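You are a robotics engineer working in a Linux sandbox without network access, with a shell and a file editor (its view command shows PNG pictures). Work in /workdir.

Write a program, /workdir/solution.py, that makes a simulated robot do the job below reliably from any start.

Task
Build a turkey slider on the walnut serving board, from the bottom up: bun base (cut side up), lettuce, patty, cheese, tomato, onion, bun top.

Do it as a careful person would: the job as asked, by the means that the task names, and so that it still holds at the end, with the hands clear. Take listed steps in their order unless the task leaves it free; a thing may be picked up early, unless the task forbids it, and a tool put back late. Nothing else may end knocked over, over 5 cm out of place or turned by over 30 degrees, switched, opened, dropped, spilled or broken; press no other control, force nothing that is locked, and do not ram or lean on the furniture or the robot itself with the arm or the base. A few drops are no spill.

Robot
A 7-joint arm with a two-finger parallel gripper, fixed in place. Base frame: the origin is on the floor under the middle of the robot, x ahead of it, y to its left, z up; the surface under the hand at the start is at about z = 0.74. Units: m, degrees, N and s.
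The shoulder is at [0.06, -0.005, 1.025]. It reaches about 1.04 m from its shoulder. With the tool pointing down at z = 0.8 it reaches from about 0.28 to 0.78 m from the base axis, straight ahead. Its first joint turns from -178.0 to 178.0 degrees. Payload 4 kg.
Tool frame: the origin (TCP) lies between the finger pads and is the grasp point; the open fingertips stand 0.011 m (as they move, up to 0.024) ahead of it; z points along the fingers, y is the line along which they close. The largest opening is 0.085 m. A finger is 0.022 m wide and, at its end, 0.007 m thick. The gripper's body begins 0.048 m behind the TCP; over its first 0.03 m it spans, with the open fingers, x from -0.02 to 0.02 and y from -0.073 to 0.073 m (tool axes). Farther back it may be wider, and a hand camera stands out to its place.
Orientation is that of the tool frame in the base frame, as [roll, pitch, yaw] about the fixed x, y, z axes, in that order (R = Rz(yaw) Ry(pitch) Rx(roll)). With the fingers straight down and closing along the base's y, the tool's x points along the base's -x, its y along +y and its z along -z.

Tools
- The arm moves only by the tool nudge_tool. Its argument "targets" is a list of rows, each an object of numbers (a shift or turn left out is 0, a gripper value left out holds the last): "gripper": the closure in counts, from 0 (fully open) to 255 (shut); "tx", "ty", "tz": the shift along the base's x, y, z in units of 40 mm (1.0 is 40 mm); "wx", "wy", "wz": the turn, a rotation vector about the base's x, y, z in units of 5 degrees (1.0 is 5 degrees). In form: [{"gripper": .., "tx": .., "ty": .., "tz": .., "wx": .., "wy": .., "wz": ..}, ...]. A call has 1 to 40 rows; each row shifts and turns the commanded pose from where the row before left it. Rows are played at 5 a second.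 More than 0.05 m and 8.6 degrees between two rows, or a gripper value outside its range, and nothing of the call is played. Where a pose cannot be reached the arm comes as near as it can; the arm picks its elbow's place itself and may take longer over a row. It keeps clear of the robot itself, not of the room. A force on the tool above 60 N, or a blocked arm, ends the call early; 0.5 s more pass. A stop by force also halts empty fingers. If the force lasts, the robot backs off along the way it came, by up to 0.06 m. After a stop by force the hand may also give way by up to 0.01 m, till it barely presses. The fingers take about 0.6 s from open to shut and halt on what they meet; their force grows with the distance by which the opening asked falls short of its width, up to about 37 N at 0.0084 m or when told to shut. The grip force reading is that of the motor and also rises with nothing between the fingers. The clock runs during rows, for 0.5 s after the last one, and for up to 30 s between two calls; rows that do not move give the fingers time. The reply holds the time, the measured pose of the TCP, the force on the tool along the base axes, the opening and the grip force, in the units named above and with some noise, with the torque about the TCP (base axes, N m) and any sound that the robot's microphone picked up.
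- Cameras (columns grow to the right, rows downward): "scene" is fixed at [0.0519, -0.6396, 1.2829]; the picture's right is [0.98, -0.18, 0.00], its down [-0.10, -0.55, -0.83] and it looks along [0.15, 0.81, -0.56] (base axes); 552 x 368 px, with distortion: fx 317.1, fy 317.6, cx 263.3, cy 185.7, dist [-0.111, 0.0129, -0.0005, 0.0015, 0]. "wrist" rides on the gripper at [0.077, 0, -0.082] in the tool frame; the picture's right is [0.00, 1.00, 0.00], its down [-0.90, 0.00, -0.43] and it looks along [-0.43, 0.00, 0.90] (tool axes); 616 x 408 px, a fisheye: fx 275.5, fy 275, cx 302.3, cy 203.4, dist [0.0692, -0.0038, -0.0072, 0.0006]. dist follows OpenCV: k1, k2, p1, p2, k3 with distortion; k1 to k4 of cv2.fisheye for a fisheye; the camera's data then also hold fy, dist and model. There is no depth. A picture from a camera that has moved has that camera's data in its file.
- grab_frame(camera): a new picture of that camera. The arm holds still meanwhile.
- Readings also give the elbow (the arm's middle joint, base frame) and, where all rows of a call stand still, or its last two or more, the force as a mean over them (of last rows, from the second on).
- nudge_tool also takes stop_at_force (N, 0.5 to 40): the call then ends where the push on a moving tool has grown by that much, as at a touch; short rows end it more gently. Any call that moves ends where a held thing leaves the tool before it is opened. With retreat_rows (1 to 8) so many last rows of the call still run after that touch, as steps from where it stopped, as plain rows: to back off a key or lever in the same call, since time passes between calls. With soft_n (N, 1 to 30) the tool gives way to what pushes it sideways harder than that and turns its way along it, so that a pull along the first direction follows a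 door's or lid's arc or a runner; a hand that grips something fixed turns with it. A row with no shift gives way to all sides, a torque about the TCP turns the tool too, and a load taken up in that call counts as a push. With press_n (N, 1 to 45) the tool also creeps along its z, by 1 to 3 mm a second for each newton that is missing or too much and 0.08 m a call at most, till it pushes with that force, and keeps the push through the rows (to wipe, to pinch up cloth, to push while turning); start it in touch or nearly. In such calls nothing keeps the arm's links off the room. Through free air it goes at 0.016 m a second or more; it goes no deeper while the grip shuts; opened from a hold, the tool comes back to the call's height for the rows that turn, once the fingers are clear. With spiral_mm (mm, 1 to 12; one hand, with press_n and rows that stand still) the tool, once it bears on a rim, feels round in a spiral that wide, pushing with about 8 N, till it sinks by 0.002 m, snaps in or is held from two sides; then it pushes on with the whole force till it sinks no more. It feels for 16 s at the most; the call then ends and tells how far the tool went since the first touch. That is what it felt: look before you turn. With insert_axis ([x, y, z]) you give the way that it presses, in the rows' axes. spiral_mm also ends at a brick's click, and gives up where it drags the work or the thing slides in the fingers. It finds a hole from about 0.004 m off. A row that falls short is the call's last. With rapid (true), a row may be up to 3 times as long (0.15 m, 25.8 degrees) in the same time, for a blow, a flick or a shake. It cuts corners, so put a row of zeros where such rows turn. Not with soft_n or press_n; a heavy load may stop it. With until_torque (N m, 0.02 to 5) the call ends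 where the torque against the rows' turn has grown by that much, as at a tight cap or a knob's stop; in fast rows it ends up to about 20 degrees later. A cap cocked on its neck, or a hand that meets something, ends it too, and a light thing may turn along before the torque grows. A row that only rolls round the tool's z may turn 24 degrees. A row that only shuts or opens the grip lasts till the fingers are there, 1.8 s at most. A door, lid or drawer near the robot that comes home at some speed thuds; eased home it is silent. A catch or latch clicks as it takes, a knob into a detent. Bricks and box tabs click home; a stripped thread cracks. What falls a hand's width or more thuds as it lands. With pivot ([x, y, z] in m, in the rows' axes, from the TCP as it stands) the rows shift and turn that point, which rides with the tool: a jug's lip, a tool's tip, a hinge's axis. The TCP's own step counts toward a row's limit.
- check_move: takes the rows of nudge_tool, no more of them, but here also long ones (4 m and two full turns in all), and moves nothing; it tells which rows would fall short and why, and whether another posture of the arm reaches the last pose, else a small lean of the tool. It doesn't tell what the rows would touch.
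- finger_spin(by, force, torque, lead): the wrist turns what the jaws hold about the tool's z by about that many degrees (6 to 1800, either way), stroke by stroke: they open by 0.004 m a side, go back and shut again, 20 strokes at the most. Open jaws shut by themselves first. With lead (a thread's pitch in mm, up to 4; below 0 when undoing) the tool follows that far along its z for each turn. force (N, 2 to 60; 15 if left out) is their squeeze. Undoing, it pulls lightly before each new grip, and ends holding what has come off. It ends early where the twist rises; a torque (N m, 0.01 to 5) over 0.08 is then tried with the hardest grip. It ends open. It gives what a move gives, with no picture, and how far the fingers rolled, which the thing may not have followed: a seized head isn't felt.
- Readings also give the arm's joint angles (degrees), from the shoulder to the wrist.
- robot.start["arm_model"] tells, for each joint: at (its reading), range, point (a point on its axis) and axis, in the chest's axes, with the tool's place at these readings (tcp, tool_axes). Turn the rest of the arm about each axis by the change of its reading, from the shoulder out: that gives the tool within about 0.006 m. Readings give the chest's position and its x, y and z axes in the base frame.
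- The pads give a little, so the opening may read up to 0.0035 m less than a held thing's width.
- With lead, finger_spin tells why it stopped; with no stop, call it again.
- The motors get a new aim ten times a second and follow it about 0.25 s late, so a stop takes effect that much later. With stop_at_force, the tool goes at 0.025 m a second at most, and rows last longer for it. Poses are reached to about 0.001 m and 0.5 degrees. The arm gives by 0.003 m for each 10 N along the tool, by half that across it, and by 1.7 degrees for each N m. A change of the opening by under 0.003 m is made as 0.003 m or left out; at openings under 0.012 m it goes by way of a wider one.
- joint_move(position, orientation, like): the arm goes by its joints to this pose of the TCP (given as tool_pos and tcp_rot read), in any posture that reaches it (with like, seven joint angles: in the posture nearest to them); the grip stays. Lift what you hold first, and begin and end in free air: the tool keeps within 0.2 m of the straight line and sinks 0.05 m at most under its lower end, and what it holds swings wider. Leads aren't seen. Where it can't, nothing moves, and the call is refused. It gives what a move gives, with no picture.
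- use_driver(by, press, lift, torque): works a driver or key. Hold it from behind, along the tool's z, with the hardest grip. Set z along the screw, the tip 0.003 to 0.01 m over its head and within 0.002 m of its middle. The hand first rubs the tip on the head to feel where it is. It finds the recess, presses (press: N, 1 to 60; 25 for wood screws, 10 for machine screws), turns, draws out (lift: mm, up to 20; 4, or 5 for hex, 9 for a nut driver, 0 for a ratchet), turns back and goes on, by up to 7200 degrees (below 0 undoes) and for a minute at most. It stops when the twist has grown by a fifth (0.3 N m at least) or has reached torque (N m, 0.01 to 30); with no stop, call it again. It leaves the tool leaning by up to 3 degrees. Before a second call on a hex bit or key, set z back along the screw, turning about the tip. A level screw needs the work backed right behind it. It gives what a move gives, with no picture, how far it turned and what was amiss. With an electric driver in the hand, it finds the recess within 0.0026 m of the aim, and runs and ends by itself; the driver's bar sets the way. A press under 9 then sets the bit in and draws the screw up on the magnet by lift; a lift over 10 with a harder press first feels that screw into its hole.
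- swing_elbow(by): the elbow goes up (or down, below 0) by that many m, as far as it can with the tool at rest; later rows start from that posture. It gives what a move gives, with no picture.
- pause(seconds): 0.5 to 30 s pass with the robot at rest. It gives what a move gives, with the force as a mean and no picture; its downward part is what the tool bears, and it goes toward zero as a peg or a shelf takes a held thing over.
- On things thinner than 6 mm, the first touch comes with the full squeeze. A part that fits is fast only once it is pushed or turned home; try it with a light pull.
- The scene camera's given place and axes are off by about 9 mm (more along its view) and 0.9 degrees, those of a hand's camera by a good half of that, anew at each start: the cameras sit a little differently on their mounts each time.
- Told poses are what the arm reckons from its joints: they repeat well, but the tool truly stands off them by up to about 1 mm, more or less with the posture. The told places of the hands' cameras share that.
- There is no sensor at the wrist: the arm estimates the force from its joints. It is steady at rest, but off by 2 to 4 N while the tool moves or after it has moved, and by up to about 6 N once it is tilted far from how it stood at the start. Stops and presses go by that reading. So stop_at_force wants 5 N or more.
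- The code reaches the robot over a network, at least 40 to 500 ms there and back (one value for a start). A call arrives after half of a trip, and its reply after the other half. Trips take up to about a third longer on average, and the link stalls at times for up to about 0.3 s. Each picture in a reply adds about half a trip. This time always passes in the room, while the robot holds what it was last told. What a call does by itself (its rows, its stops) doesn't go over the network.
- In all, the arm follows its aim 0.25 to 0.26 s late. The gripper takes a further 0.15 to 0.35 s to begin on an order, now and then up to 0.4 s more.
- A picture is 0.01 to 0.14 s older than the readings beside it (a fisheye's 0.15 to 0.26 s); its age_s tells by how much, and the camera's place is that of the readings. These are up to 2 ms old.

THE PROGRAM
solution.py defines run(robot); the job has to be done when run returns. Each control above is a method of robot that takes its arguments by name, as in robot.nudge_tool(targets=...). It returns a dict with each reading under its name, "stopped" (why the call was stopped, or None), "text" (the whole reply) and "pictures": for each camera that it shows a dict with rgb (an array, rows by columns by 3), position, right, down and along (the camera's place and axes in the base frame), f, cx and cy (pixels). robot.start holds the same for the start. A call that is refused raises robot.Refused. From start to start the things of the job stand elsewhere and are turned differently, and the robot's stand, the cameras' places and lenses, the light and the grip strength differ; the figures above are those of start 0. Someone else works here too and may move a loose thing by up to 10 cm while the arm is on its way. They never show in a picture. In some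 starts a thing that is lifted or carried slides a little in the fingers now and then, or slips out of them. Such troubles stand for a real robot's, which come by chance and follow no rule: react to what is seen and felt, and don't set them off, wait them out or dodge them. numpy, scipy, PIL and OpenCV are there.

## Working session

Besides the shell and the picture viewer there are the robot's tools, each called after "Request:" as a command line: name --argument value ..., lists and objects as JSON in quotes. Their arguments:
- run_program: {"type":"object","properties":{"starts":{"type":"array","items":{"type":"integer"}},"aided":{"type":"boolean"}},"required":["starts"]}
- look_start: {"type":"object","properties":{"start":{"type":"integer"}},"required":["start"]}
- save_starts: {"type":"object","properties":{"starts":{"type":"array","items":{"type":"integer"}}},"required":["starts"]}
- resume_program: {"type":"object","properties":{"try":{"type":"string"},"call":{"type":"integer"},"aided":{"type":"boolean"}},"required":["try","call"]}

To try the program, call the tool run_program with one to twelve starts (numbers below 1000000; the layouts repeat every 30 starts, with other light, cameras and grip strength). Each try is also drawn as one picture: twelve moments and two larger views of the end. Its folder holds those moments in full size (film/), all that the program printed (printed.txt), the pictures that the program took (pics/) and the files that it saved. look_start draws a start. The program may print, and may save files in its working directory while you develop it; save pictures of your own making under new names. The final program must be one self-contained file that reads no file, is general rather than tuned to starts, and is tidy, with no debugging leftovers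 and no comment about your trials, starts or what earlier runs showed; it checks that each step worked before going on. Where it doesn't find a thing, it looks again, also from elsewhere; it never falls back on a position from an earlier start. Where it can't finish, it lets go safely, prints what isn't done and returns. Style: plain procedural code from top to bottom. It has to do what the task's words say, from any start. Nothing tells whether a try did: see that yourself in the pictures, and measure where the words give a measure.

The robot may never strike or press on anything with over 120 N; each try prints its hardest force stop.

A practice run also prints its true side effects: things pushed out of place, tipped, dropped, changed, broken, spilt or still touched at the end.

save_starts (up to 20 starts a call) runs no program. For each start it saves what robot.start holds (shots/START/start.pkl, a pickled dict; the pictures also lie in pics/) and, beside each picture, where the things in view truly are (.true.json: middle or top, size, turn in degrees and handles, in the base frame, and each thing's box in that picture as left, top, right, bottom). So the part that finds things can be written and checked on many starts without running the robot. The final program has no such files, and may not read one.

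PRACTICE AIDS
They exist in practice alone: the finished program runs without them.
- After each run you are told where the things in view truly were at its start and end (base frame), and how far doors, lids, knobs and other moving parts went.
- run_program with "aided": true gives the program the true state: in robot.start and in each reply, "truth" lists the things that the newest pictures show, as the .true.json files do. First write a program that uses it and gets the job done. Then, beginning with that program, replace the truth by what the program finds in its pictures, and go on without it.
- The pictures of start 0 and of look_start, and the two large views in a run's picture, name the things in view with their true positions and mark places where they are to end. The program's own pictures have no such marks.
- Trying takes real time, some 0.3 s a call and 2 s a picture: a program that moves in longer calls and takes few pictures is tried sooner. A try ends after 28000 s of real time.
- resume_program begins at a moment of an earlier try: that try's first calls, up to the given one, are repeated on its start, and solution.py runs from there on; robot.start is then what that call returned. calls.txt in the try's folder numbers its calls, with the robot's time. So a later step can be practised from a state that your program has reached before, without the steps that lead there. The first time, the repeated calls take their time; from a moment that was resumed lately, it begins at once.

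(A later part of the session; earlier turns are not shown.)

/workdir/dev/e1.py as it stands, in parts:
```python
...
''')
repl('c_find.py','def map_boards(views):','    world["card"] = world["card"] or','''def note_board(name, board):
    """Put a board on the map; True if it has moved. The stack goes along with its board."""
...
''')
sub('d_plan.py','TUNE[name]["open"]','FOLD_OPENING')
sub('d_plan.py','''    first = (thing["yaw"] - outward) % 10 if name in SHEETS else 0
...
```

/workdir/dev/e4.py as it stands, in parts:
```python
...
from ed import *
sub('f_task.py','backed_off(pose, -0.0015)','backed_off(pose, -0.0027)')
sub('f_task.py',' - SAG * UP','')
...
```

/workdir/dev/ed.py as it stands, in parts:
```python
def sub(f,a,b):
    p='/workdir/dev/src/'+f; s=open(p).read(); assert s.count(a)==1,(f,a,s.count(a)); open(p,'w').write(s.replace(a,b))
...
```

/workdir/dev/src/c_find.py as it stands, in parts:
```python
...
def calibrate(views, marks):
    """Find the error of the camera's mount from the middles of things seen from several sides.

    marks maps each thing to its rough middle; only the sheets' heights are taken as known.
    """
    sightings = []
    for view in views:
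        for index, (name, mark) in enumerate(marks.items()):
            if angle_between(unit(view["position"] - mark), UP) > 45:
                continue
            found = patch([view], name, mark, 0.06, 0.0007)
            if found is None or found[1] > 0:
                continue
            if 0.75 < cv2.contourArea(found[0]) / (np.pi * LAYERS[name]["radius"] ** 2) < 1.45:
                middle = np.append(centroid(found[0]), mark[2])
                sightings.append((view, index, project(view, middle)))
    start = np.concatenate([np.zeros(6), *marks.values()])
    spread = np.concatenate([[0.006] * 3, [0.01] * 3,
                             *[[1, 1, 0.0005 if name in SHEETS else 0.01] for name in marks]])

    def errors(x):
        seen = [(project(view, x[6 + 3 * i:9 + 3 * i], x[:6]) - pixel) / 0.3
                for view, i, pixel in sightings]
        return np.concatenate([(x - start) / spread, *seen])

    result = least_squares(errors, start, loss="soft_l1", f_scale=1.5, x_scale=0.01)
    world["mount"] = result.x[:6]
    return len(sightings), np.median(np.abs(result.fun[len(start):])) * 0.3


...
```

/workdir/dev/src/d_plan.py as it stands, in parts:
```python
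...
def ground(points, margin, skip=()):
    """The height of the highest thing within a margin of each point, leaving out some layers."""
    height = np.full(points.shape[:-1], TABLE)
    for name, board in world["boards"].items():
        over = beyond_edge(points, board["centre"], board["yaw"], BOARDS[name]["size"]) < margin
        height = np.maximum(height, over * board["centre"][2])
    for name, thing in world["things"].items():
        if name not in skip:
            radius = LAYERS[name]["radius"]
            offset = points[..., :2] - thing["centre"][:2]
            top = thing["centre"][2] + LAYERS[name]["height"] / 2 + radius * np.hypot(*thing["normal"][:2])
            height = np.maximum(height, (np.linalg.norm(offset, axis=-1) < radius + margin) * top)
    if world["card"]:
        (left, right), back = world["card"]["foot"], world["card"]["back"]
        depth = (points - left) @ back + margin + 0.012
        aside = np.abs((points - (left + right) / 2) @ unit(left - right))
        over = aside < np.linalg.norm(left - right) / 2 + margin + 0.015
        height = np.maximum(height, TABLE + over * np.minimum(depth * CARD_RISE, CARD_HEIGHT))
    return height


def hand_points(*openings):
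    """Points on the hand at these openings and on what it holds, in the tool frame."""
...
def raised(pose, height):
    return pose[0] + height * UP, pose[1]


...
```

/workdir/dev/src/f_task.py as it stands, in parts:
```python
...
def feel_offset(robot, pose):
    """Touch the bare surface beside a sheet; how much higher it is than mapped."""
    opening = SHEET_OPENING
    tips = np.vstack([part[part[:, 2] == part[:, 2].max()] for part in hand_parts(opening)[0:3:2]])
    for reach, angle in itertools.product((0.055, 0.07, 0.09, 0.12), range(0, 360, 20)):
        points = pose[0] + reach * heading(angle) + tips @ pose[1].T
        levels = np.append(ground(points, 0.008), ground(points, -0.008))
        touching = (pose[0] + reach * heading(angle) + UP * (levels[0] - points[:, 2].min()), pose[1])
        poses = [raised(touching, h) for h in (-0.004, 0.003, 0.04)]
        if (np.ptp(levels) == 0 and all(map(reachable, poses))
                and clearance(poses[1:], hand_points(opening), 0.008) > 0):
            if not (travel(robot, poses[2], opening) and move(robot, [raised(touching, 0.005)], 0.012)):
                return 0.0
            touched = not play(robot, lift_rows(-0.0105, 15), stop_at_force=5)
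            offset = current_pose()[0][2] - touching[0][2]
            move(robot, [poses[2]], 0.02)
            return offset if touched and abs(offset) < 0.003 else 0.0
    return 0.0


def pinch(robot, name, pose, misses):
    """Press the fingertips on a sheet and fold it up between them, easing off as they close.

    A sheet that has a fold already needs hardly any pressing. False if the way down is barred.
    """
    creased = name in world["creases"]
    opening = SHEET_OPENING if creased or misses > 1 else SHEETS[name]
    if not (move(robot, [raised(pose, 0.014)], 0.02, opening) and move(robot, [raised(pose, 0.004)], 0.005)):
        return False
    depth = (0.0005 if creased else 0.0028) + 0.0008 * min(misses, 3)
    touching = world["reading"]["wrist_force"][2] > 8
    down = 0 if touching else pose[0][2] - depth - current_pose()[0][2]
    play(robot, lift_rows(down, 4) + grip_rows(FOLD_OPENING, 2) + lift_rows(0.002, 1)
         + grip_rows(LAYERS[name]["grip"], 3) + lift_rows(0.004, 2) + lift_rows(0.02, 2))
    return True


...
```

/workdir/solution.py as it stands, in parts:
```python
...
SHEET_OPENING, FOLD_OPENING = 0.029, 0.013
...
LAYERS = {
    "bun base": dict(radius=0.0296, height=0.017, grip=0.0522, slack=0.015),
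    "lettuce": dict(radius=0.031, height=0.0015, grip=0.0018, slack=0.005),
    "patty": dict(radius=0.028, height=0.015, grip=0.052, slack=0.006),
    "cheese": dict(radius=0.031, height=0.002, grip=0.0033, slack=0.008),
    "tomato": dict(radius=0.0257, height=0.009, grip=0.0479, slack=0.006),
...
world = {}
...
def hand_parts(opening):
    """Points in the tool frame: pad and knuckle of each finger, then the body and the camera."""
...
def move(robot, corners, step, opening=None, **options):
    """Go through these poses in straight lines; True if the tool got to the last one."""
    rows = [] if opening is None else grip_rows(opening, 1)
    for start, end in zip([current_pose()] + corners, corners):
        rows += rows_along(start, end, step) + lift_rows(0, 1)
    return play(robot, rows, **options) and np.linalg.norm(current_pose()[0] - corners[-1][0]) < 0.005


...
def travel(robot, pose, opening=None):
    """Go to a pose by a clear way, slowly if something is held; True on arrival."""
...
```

View /workdir/dev/s.png

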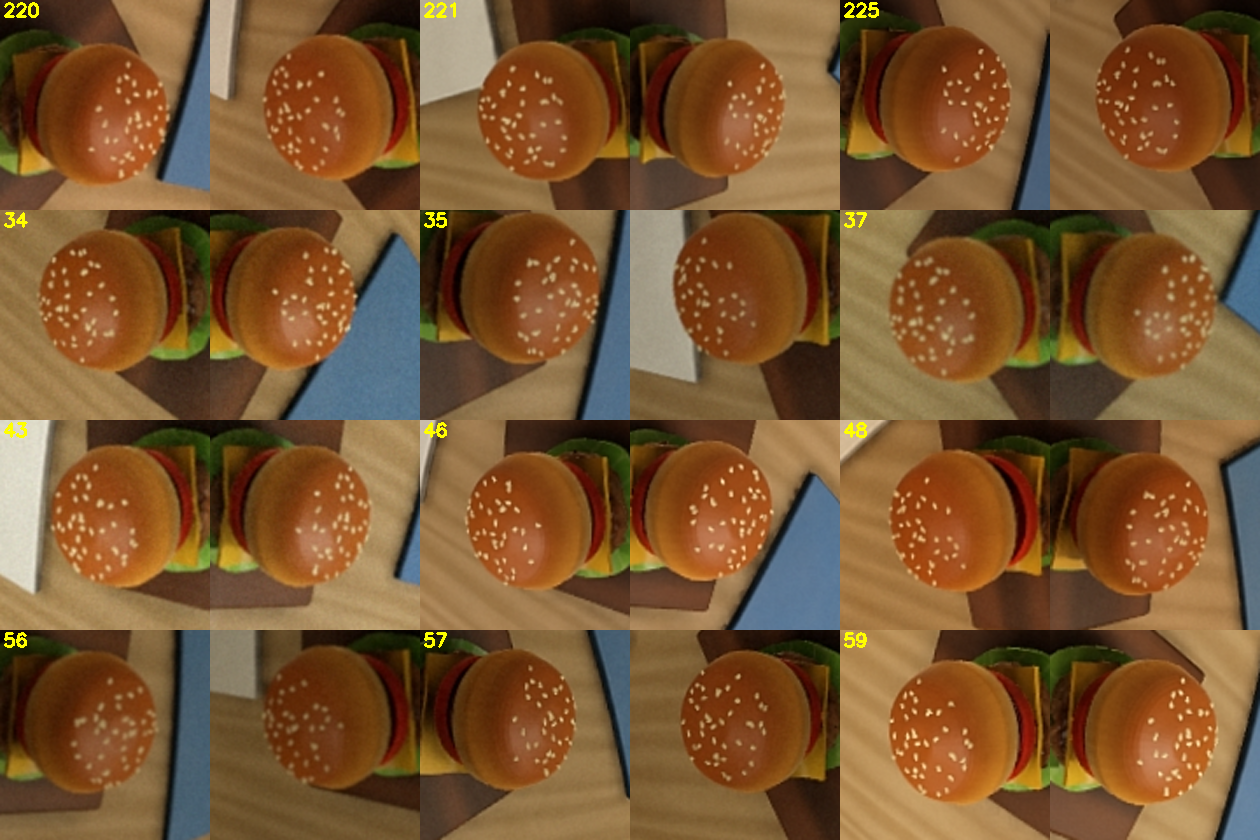

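```bash
cd /workdir; grep -n -A22 "> pick cheese" runs/028_start43/log.txt | cut -c1-220 | head -52; cat > dev/t36.py <<'E'
import re,glob,numpy as np,collections
rows=[]
for f in sorted(glob.glob('runs/*/log.txt')):
    run=f.split('/')[1]
    if int(run[:3])<14: continue
    last=''; stop=False
    for l in open(f):
        if '> pick' in l: stop=False
        if ' nudge ' in l:
            last=l; stop|='left the tool' in l
        m=re.search(r'still_held -> (\w+) \{name:(lettuce|cheese).*TRUE (\[.*?\]) top (\S+) (\S+) TRUEOFF (\[.*\])',l)
        if m:
            w=[float(x) for x in re.search(r' w (\S+) (\S+)',last).groups()]
            off=np.linalg.norm(eval(m.group(6)))
            rows.append((m.group(2),off<0.016,m.group(1),w[0],w[1],stop,run,m.group(5)))
for n in ('lettuce','cheese'):
    h=[r for r in rows if r[0]==n and r[1]]
    print(n,'held',len(h),'w',np.percentile([r[3] for r in h],[0,5,50,95,100]),'F',np.percentile([r[4] for r in h],[0,1,5,50,95,100]),'stop',sum(r[5] for r in h))
    print('  lowest',sorted(h,key=lambda r:r[4])[:6])
    print('  not held',[r[2:] for r in rows if r[0]==n and not r[1]])
E
python3 dev/t36.py; grep -n -A6 "    if name in SHEETS:" dev/final_020.py | grep -n "there ="
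```

```text
241:> pick cheese
242-  > feel_offset
243-    #97 nudge t199 [0.6695, -0.1902, 0.8124] [180.0, 0.2, 11.1] F [-0.8, -0.8, -2.3] w 0.0289 0.0 e1.25 
244-    #98 nudge t201 [0.6712, -0.1909, 0.7783] [180.0, 0.1, 11.0] F [0.2, 0.4, -2.1] w 0.0289 0.1 e1.24 
245-    #99 nudge t204 [0.6715, -0.1911, 0.7726] [180.0, 0.1, 11.0] F [0.7, -0.1, 0.5] w 0.0289 0.1 e1.23 STOP stopped in row 12: the force on the tool changed by as much as was asked; the commanded pose now lies on the 
246-    #100 nudge t205 [0.6698, -0.1902, 0.8125] [-179.6, -0.1, 11.5] F [0.7, -0.2, -3.0] w 0.0289 0.0 e1.25 
247-  < feel_offset -> -0.0001913 
248-  #101 nudge t207 [0.6197, -0.2096, 0.8498] [179.8, -0.1, 11.6] F [2.0, -1.1, -0.9] w 0.0289 0.1 e1.30 
249-  #102 PIC
250-  = spot cheese -> ([0.6188, -0.2093, 0.75] 0.9196) 
251-  = is_there cheese -> True 
252-  = spot cheese -> ([0.6188, -0.2093, 0.75] 0.9196) 
253-  = fit_sheet cheese -> ([0.619, -0.2088, 0.75] 11.31) 
254-  = measure cheese -> True {centre:[0.619, -0.2088, 0.75] normal:[0.0, 0.0, 1.0] yaw:11.31} TRUE [0.619, -0.209, 0.75] top 0.75 1.0
255-  #103 nudge t209 [0.6179, -0.2087, 0.7889] [179.8, 0.0, 11.1] F [0.0, 0.4, -2.3] w 0.0289 0.0 e1.28 
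256-  #104 nudge t211 [0.6198, -0.2084, 0.778] [179.8, 0.0, 11.1] F [-0.4, 0.7, -1.0] w 0.0289 0.0 e1.27 
257-  #105 nudge t215 [0.6197, -0.2084, 0.7984] [179.9, -0.1, 11.3] F [-0.1, -0.4, -3.0] w 0.0039 0.8 e1.28 
258-  #106 nudge t217 [0.6187, -0.2092, 0.8147] [-179.8, 0.3, 11.4] F [0.0, 0.4, -3.2] w 0.0039 1.5 e1.29 
259-  #107 PIC
260-  = still_held -> False {name:cheese pitch:0 normal:[0.0, 0.0, -1.0] centre:[0.0, 0.0, 0.0247] slipped:False} TRUE [0.617, -0.21, 0.783] top 0.796 0.6 TRUEOFF [-0.0017, 0.0006, 0.007]
261-< pick cheese -> False 
262-> examine cheese
263-  #108 nudge t222 [0.5388, -0.2997, 0.8239] [-158.2, -0.3, -19.8] F [1.7, 0.7, -1.8] w 0.0853 0.0 e1.28 
--
273:> pick cheese
274-  > feel_offset
275-    #112 nudge t230 [0.6241, -0.1556, 0.8127] [-180.0, 0.0, -79.5] F [0.3, 0.4, -1.5] w 0.0283 0.0 e1.29 
276-    #113 nudge t232 [0.6242, -0.1552, 0.7774] [180.0, 0.0, -80.0] F [0.1, -0.4, -1.2] w 0.0283 0.2 e1.27 
277-    #114 nudge t235 [0.6249, -0.1554, 0.7727] [180.0, 0.0, -80.0] F [1.3, 0.0, -0.7] w 0.0289 0.1 e1.27 STOP stopped in row 13: the force on the tool changed by as much as was asked; the commanded pose now lies on th
278-    #115 nudge t236 [0.6239, -0.1545, 0.8131] [180.0, -0.1, -80.0] F [0.8, -0.9, -3.0] w 0.0283 0.1 e1.29 
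279-  < feel_offset -> -9.128e-05 
280-  #116 nudge t238 [0.6149, -0.21, 0.8496] [-180.0, 0.0, -79.6] F [1.5, 0.8, -2.9] w 0.0283 0.1 e1.30 
281-  #117 PIC
282-  = spot cheese -> ([0.6148, -0.2091, 0.75] 0.9202) 
283-  = is_there cheese -> True 
284-  = spot cheese -> ([0.6148, -0.2091, 0.75] 0.9202) 
285-  = fit_sheet cheese -> ([0.6153, -0.2093, 0.75] 11.11) 
286-  = measure cheese -> True {centre:[0.6153, -0.2093, 0.75] normal:[0.0, 0.0, 1.0] yaw:11.11} TRUE [0.615, -0.209, 0.751] top 0.758 1.0
287-  #118 nudge t240 [0.6149, -0.2086, 0.7886] [-180.0, 0.0, -79.5] F [-0.1, -0.8, -0.3] w 0.0283 0.1 e1.27 
288-  #119 nudge t242 [0.6155, -0.2088, 0.779] [-180.0, 0.0, -79.5] F [1.0, 0.5, -1.2] w 0.0283 0.0 e1.27 
289-  #120 nudge t246 [0.6152, -0.2096, 0.7976] [179.8, 0.3, -79.5] F [-0.3, -0.2, -3.0] w 0.0047 2.2 e1.28 
290-  #121 nudge t248 [0.6151, -0.2095, 0.8144] [-179.9, 0.0, -80.0] F [1.7, -0.3, -2.0] w 0.0047 2.3 e1.29 
291-  #122 PIC
292-  = still_held -> True {name:cheese pitch:0 normal:[0.0, 0.0, -1.0] centre:[0.0, 0.0, 0.0248] slipped:False} TRUE [0.615, -0.21, 0.787] top 0.802 0.4 TRUEOFF [0.0005, 0.0002, 0.0026]
293-< pick cheese -> True 
294-> deliver
295-  #123 nudge t254 [0.5234, 0.1226, 0.8564] [-180.0, -0.3, 15.5] F [0.5, -0.8, -1.1] w 0.0047 2.6 e1.37 
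lettuce held 166 w [0.0016 0.0023 0.0028 0.0032 0.0039] F [ 2.    2.23  2.9   5.3  19.65 44.2 ] stop 0
  lowest [('lettuce', np.True_, 'True', 0.0029, 2.0, False, '028_start225', '0.65'), ('lettuce', np.True_, 'True', 0.0027, 2.1, False, '028_start34', '0.62'), ('lettuce', np.True_, 'True', 0.0029, 2.3, False, '028_start225', '0.61'), ('lettuce', np.True_, 'True', 0.0027, 2.3, False, '028_start34', '0.62'), ('lettuce', np.True_, 'True', 0.0033, 2.4, False, '016_start8', '0.47'), ('lettuce', np.True_, 'True', 0.0029, 2.7, False, '023_start225', '0.62')]
  not held [('False', 0.002, 0.0, False, '027_start225', '1.0'), ('False', 0.002, 0.0, False, '027_start225', '1.0')]
cheese held 147 w [0.003  0.0036 0.0043 0.0049 0.0052] F [ 1.5    2.346  2.73   4.4   15.64  38.7  ] stop 0
  lowest [('cheese', np.True_, 'False', 0.0039, 1.5, False, '028_start43', '0.6'), ('cheese', np.True_, 'True', 0.0047, 2.3, False, '028_start43', '0.4'), ('cheese', np.True_, 'True', 0.0049, 2.4, False, '023_start225', '0.38'), ('cheese', np.True_, 'True', 0.0042, 2.6, False, '016_start6', '0.57'), ('cheese', np.True_, 'True', 0.0042, 2.6, False, '016_start6', '0.52'), ('cheese', np.True_, 'True', 0.0041, 2.6, False, '019_start58', '0.58')]
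  not held [('False', 0.0023, 0.0, True, '015_start0', '1.0'), ('True', 0.0023, 6.7, False, '016_start6', '0.5'), ('True', 0.0019, 4.9, False, '016_start6', '0.32'), ('False', 0.0027, 0.0, True, '017_start51', '1.0'), ('False', 0.0036, 0.0, True, '019_start57', '1.0')]
34:1029-        there = 0.001 < view["opening"] < 0.012 and world["reading"]["finger_force"] > 1.5
```

```bash
cd /workdir; cat >> dev/t36.py <<'E'
print()
for n in ('lettuce','cheese'):
    by=collections.defaultdict(list)
    for r in rows:
        if r[0]==n and r[1]: by[r[6][:3]].append(r[4])
    for k,v in by.items(): print(n,k,len(v),np.percentile(v,[0,25,50,75,100]).round(1))
print([r[3:] for r in rows if r[4]>7])
E
python3 dev/t36.py | sed -n '7,$p' | cut -c1-1500; ls runs/014_start0 runs/028_start43; head -c 600 runs/028_start43/printed.txt
```

```text
lettuce 015 12 [ 5.6  5.8  6.4 15.8 16.4]
lettuce 016 24 [ 2.4  4.8  5.8  7.4 17.6]
lettuce 017 24 [2.8 3.6 4.5 5.8 9.7]
lettuce 019 24 [ 3.   4.8  6.5 11.4 19.7]
lettuce 023 8 [ 2.7  3.1  3.6  7.8 19. ]
lettuce 026 34 [ 2.7  4.4  5.6  6.7 15.5]
lettuce 027 16 [ 3.   4.1  4.6 10.5 44.2]
lettuce 028 24 [ 2.   3.2  4.6  6.  43.8]
cheese 015 8 [ 3.8  4.7  5.1 14.4 38.7]
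cheese 016 28 [ 2.6  3.6  4.   4.7 10.4]
cheese 017 54 [ 2.7  3.9  4.4  5.6 35.3]
cheese 019 24 [ 2.6  3.9  5.3  7.  15.4]
cheese 023 8 [ 2.4  3.1  4.4  6.9 12.5]
cheese 028 25 [ 1.5  3.3  4.2  6.4 15.9]
[(0.0027, 15.9, False, '015_start10', '0.45'), (0.0027, 16.1, False, '015_start10', '0.42'), (0.0024, 15.8, False, '015_start25', '0.58'), (0.0024, 16.4, False, '015_start25', '0.61'), (0.0036, 38.7, False, '015_start25', '0.46'), (0.0036, 38.4, False, '015_start25', '0.47'), (0.0027, 17.0, False, '016_start10', '0.45'), (0.0027, 17.6, False, '016_start10', '0.48'), (0.0044, 7.6, False, '016_start12', '0.4'), (0.0027, 7.3, False, '016_start16', '0.49'), (0.0027, 7.3, False, '016_start2', '0.46'), (0.0032, 8.9, False, '016_start4', '0.51'), (0.0032, 7.7, False, '016_start4', '0.51'), (0.0042, 10.3, False, '016_start6', '0.62'), (0.0042, 10.4, False, '016_start6', '0.62'), (0.0029, 9.5, False, '016_start7', '0.45'), (0.0029, 9.3, False, '016_start7', '0.47'), (0.0029, 7.5, False, '017_start44', '0.71'), (0.0029, 8.1, False, '017_start44', '0.76'), (0.0035, 35.3, False, '017_start48', '0.44'), (0.0035, 34.5, False, '017_start48', '0.48'), (0.0028, 8.1, False, '017_start49', '0.63'), (0.0028, 7.5, False, '017_start49', '0.62'), (0.0045, 7.5, False, '017_start49', '0.38'), (0.0044, 7.5, False, '017_start50', '0.5'), (0.0044, 7.1, False, '017_start50', '0.51'), (0.0027, 9.3, False, '017_start51', '0.47'), (0.0027, 9.7, False, '017_start51', '0.47'), (0.0041, 12.3, False, '017_start53', '0.28'), (0.0041, 12.8, False, '017_start53', '0.26'), (0.0035, 35.0, False, '017_start53', '0.23'), (0.0035, 34.9, False, '017_start53', '0.25'), (0.0028, 7.2, False, '019_start35', '0.47'), (0.0028
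runs/014_start0:
calls.pkl
calls.txt
film
film.png
log.txt
pics
printed.txt
solution.py

runs/028_start43:
calls.pkl
calls.txt
film
film.png
log.txt
pics
printed.txt
solution.py
The slider is built.
```

```bash
cd /workdir; python3 - <<'E'
import sys; sys.path.insert(0,'dev')
from ed import *
sub('f_task.py','["finger_force"] > 1.5','["finger_force"] > 0.6')
sub('f_task.py','''    if not (move(robot, [raised(pose, 0.014)], 0.02, opening) and move(robot, [raised(pose, 0.004)], 0.005)):
''','''    if not (move(robot, [raised(pose, 0.014)], 0.02, opening)
            and move(robot, [raised(pose, 0.004)], 0.005)):
''')
sub('d_plan.py','''            top = thing["centre"][2] + LAYERS[name]["height"] / 2 + radius * np.hypot(*thing["normal"][:2])
''','''            tilt = np.hypot(*thing["normal"][:2])
            top = thing["centre"][2] + LAYERS[name]["height"] / 2 + radius * tilt
''')
sub('c_find.py','''    result = least_squares(errors, start, loss="soft_l1", f_scale=1.5, x_scale=0.01)
    world["mount"] = result.x[:6]
    return len(sightings), np.median(np.abs(result.fun[len(start):])) * 0.3
''','''    world["mount"] = least_squares(errors, start, loss="soft_l1", f_scale=1.5, x_scale=0.01).x[:6]
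''')
sub('f_task.py','''    opening = SHEET_OPENING
    tips = np.vstack([part[part[:, 2] == part[:, 2].max()] for part in hand_parts(opening)[0:3:2]])
''','''    pads = hand_parts(SHEET_OPENING)[0:3:2]
    tips = np.vstack([pad[pad[:, 2] == pad[:, 2].max()] for pad in pads])
''')
sub('f_task.py','hand_points(opening), 0.008) > 0','hand_points(SHEET_OPENING), 0.008) > 0')
sub('f_task.py','''            if not (travel(robot, poses[2], opening) and move(robot, [raised(touching, 0.005)], 0.012)):
''','''            if not (travel(robot, poses[2], SHEET_OPENING)
                    and move(robot, [raised(touching, 0.005)], 0.012)):
''')
E
dev/mk.sh final; awk 'length>104{print FNR": "length}' solution.py; python3 -m pyflakes solution.py 2>&1 | head; python3 - <<'E'
import ast,re
s=open('/workdir/solution.py').read(); t=ast.parse(s)
names=[n.name for n in t.body if isinstance(n,ast.FunctionDef)]+[x.id for n in t.body if isinstance(n,ast.Assign) for tg in n.targets for x in ast.walk(tg) if isinstance(x,ast.Name)]
print('used once:',[n for n in names if len(re.findall(r'\b'+n+r'\b',s))<2])
print(re.findall(r'.*(?:open\(|truth|pickle|start \d|trial).*',s))
E
diff dev/final_020.py solution.py
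```

```text
1175 dev/clean.py
python3.13: No module named pyflakes
used once: ['run']
[]
23c23
< FOLD_OPENING = 0.013
---
> SHEET_OPENING, FOLD_OPENING = 0.029, 0.013
26c26,27
< # The layers from the bottom up. "grip" is the opening that holds one without denting it.
---
> # The layers from the bottom up. "grip" is the opening that holds one without denting it,
> # "slack" how far off the stack's middle it may come to lie.
28,34c29,35
<     "bun base": dict(radius=0.0296, height=0.017, grip=0.0522),
<     "lettuce": dict(radius=0.031, height=0.0015, grip=0.0018),
<     "patty": dict(radius=0.028, height=0.015, grip=0.052),
<     "cheese": dict(radius=0.031, height=0.002, grip=0.0033),
<     "tomato": dict(radius=0.0257, height=0.009, grip=0.0479),
<     "onion": dict(radius=0.0237, height=0.008, grip=0.0438),
<     "bun top": dict(radius=0.0298, height=0.028, grip=0.0526),
---
>     "bun base": dict(radius=0.0296, height=0.017, grip=0.0522, slack=0.015),
>     "lettuce": dict(radius=0.031, height=0.0015, grip=0.0018, slack=0.005),
>     "patty": dict(radius=0.028, height=0.015, grip=0.052, slack=0.006),
>     "cheese": dict(radius=0.031, height=0.002, grip=0.0033, slack=0.008),
>     "tomato": dict(radius=0.0257, height=0.009, grip=0.0479, slack=0.006),
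>     "onion": dict(radius=0.0237, height=0.008, grip=0.0438, slack=0.006),
>     "bun top": dict(radius=0.0298, height=0.028, grip=0.0526, slack=0.006),
45c46,47
< SHEETS = ("lettuce", "cheese")
---
> # The sheets, each with the opening from which it is first pinched up into a low fold.
> SHEETS = {"lettuce": 0.022, "cheese": 0.029}
334,336c336
<     result = least_squares(errors, start, loss="soft_l1", f_scale=1.5, x_scale=0.01)
<     world["mount"] = result.x[:6]
<     return len(sightings), np.median(np.abs(result.fun[len(start):])) * 0.3
---
>     world["mount"] = least_squares(errors, start, loss="soft_l1", f_scale=1.5, x_scale=0.01).x[:6]
468a469,474
> def find_serving_board(views):
>     """Look for the walnut board around its place on the map."""
>     centre = world["boards"]["walnut board"]["centre"]
>     return find_board(views, "walnut board", centre - 0.25, centre + 0.25)
> 
> 
543c549,550
<             top = thing["centre"][2] + LAYERS[name]["height"] / 2 + radius * np.hypot(*thing["normal"][:2])
---
>             tilt = np.hypot(*thing["normal"][:2])
>             top = thing["centre"][2] + LAYERS[name]["height"] / 2 + radius * tilt
651c658
<         return 0.029, LAYERS[name]["grip"], FOLD_OPENING
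---
>         return SHEET_OPENING, LAYERS[name]["grip"], FOLD_OPENING
667c674
< def plan_grasp(name, shunned):
---
> def plan_grasp(name):
682c689
<             cost += sum(8 for other in shunned if skew(yaw - other, 180) < 25)
---
>             cost += sum(8 for other in world["tried"][name] if skew(yaw - other, 180) < 25)
769a777
>     """Open or close the fingers, giving them more time if they are late."""
770a779,780
>     if abs(world["reading"]["grip_width"] - opening) > 0.0016:
>         play(robot, grip_rows(opening, 3))
919c929
<     if not all(views) or not measure(name, views):
---
>     if not all(views):
921c931,933
<     return views
---
>     if not world["stack"] and np.linalg.norm(centre - stack_top()) < 0.03:
>         note_board("walnut board", find_serving_board(views) or world["boards"]["walnut board"])
>     return views if measure(name, views) else None
928,929c940
<     allowed = 0.015 if name == "bun base" else 0.008 if name in SHEETS else 0.006
<     allowed += 0.002 * min(world["attempts"][name], 4)
---
>     allowed = LAYERS[name]["slack"] + 0.002 * min(world["attempts"][name], 4)
938,939c949,950
<     opening = openings("cheese")[0]
<     tips = np.vstack([part[part[:, 2] == part[:, 2].max()] for part in hand_parts(opening)[0:3:2]])
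---
>     pads = hand_parts(SHEET_OPENING)[0:3:2]
>     tips = np.vstack([pad[pad[:, 2] == pad[:, 2].max()] for pad in pads])
946,947c957,959
<                 and clearance(poses[1:], hand_points(opening), 0.008) > 0):
<             if not (travel(robot, poses[2], opening) and move(robot, [raised(touching, 0.005)], 0.012)):
---
>                 and clearance(poses[1:], hand_points(SHEET_OPENING), 0.008) > 0):
>             if not (travel(robot, poses[2], SHEET_OPENING)
>                     and move(robot, [raised(touching, 0.005)], 0.012)):
961c973,976
<     if not (move(robot, [raised(pose, 0.014)], 0.02) and move(robot, [raised(pose, 0.004)], 0.005)):
---
>     creased = name in world["creases"]
>     opening = SHEET_OPENING if creased or misses > 1 else SHEETS[name]
>     if not (move(robot, [raised(pose, 0.014)], 0.02, opening)
>             and move(robot, [raised(pose, 0.004)], 0.005)):
963c978
<     depth = (0.0005 if name in world["creases"] else 0.0028) + 0.0008 * min(misses, 3)
---
>     depth = (0.0005 if creased else 0.0028) + 0.0008 * min(misses, 3)
983,984c998,1001
< def pick(robot, name, views):
<     """Grip a layer and lift it a little; True if it came along."""
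---
> def pick(robot, name, grasp, views):
>     """Grip a layer with this yaw and pitch and lift it a little; True if it came along."""
>     thing, layer, misses = world["things"][name], LAYERS[name], len(world["tried"][name])
>     yaw, pitch = grasp
986,989c1003
<     thing, layer, missed = world["things"][name], LAYERS[name], world["missed"][name]
<     choice = plan_grasp(name, missed)
<     if choice is None:
<         return False
---
>     world["tried"][name].append(yaw)
993c1007
<                          thing["normal"], *choice)
---
>                          thing["normal"], yaw, pitch)
998d1011
<         missed.append(choice[0])
1001c1014,1018
<     if not (is_there(view, name) and measure(name, [view] if name in SHEETS else views + [view])):
---
>     if not is_there(view, name):
>         return False
>     if name in SHEETS:
>         measure(name, [view])
>     elif not measure(name, views + [view]):
1008,1015c1025
<     if pinch(robot, name, pose, len(missed)) if name in SHEETS else clasp(robot, name, pose):
<         world["held"] = dict(name=name, pitch=choice[1], normal=thing["normal"] @ pose[1],
<                              centre=(thing["centre"] - pose[0]) @ pose[1], slipped=False)
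<         move(robot, [raised(pose, 0.04)], 0.01)
<         if still_held(look(robot)):
<             del world["things"][name]
<             return True
<     else:
---
>     if not (pinch(robot, name, pose, misses) if name in SHEETS else clasp(robot, name, pose)):
1017,1018c1027,1034
<     missed.append(choice[0])
<     return False
---
>         return False
>     world["held"] = dict(name=name, pitch=pitch, normal=thing["normal"] @ pose[1],
>                          centre=(thing["centre"] - pose[0]) @ pose[1], slipped=False)
>     move(robot, [raised(pose, 0.04)], 0.01)
>     if not still_held(look(robot)):
>         return False
>     del world["things"][name]
>     return True
1029c1045,1046
<         there = 0.001 < view["opening"] < 0.012 and world["reading"]["finger_force"] > 1.5
---
>         there = (0.001 < view["opening"] < 0.008 and world["reading"]["finger_force"] > 0.6
>                  and not held["slipped"])
1058a1076,1083
> def shows_stack(view):
>     """Whether a view shows the stack, or at first the bare board, in its place."""
>     if world["stack"]:
>         return is_there(view, world["stack"][-1])
>     board = find_serving_board([view])
>     return board is not None and np.linalg.norm(board["centre"] - stack_top()) < 0.008
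> 
> 
1060c1085
<     """See the stack, or at first the bare board, in its place; follow the board if it was moved."""
---
>     """Look at the stack before laying anything on it; follow the board if it was moved."""
1062,1065c1087,1089
<         if world["stack"]:
<             view = view_stack(robot, 0.13)
<             if view is None or is_there(view, world["stack"][-1]):
<                 return view is not None
---
>         view = view_stack(robot, 0.13)
>         if view is None or shows_stack(view):
>             return view is not None
1067c1091
<         board = view and find_board([view], "walnut board", stack_top() - 0.25, stack_top() + 0.25)
---
>         board = view and find_serving_board([view])
1071c1095
<             return not world["stack"] or is_there(view, world["stack"][-1])
---
>             return shows_stack(view)
1092c1116
<     world["missed"][name] = []
---
>     world["tried"][name] = []
1125,1129c1149
<         if not views:
<             if world["surveys"] > ATTEMPTS / 4:
<                 raise RuntimeError("the %s or the walnut board is not to be found" % name)
<             survey(robot)
<         elif lies_in_place(name):
---
>         if views and lies_in_place(name):
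1133c1153,1157
<         elif pick(robot, name, views) and not deliver(robot):
---
>             continue
>         grasp = views and plan_grasp(name)
>         if not grasp and world["surveys"] > ATTEMPTS / 4:
>             raise RuntimeError("no grip on the %s, or no board for it, is to be found" % name)
>         if not grasp or (pick(robot, name, grasp, views) and not deliver(robot)):
1142c1166
<                  attempts=dict.fromkeys(LAYERS, 0), missed={name: [] for name in LAYERS})
---
>                  attempts=dict.fromkeys(LAYERS, 0), tried={name: [] for name in LAYERS})
```

```bash
cd /workdir; cp solution.py dev/final_029.py; rm -rf dev/src_029; cp -r dev/src dev/src_029
```

```text
(no output)
```

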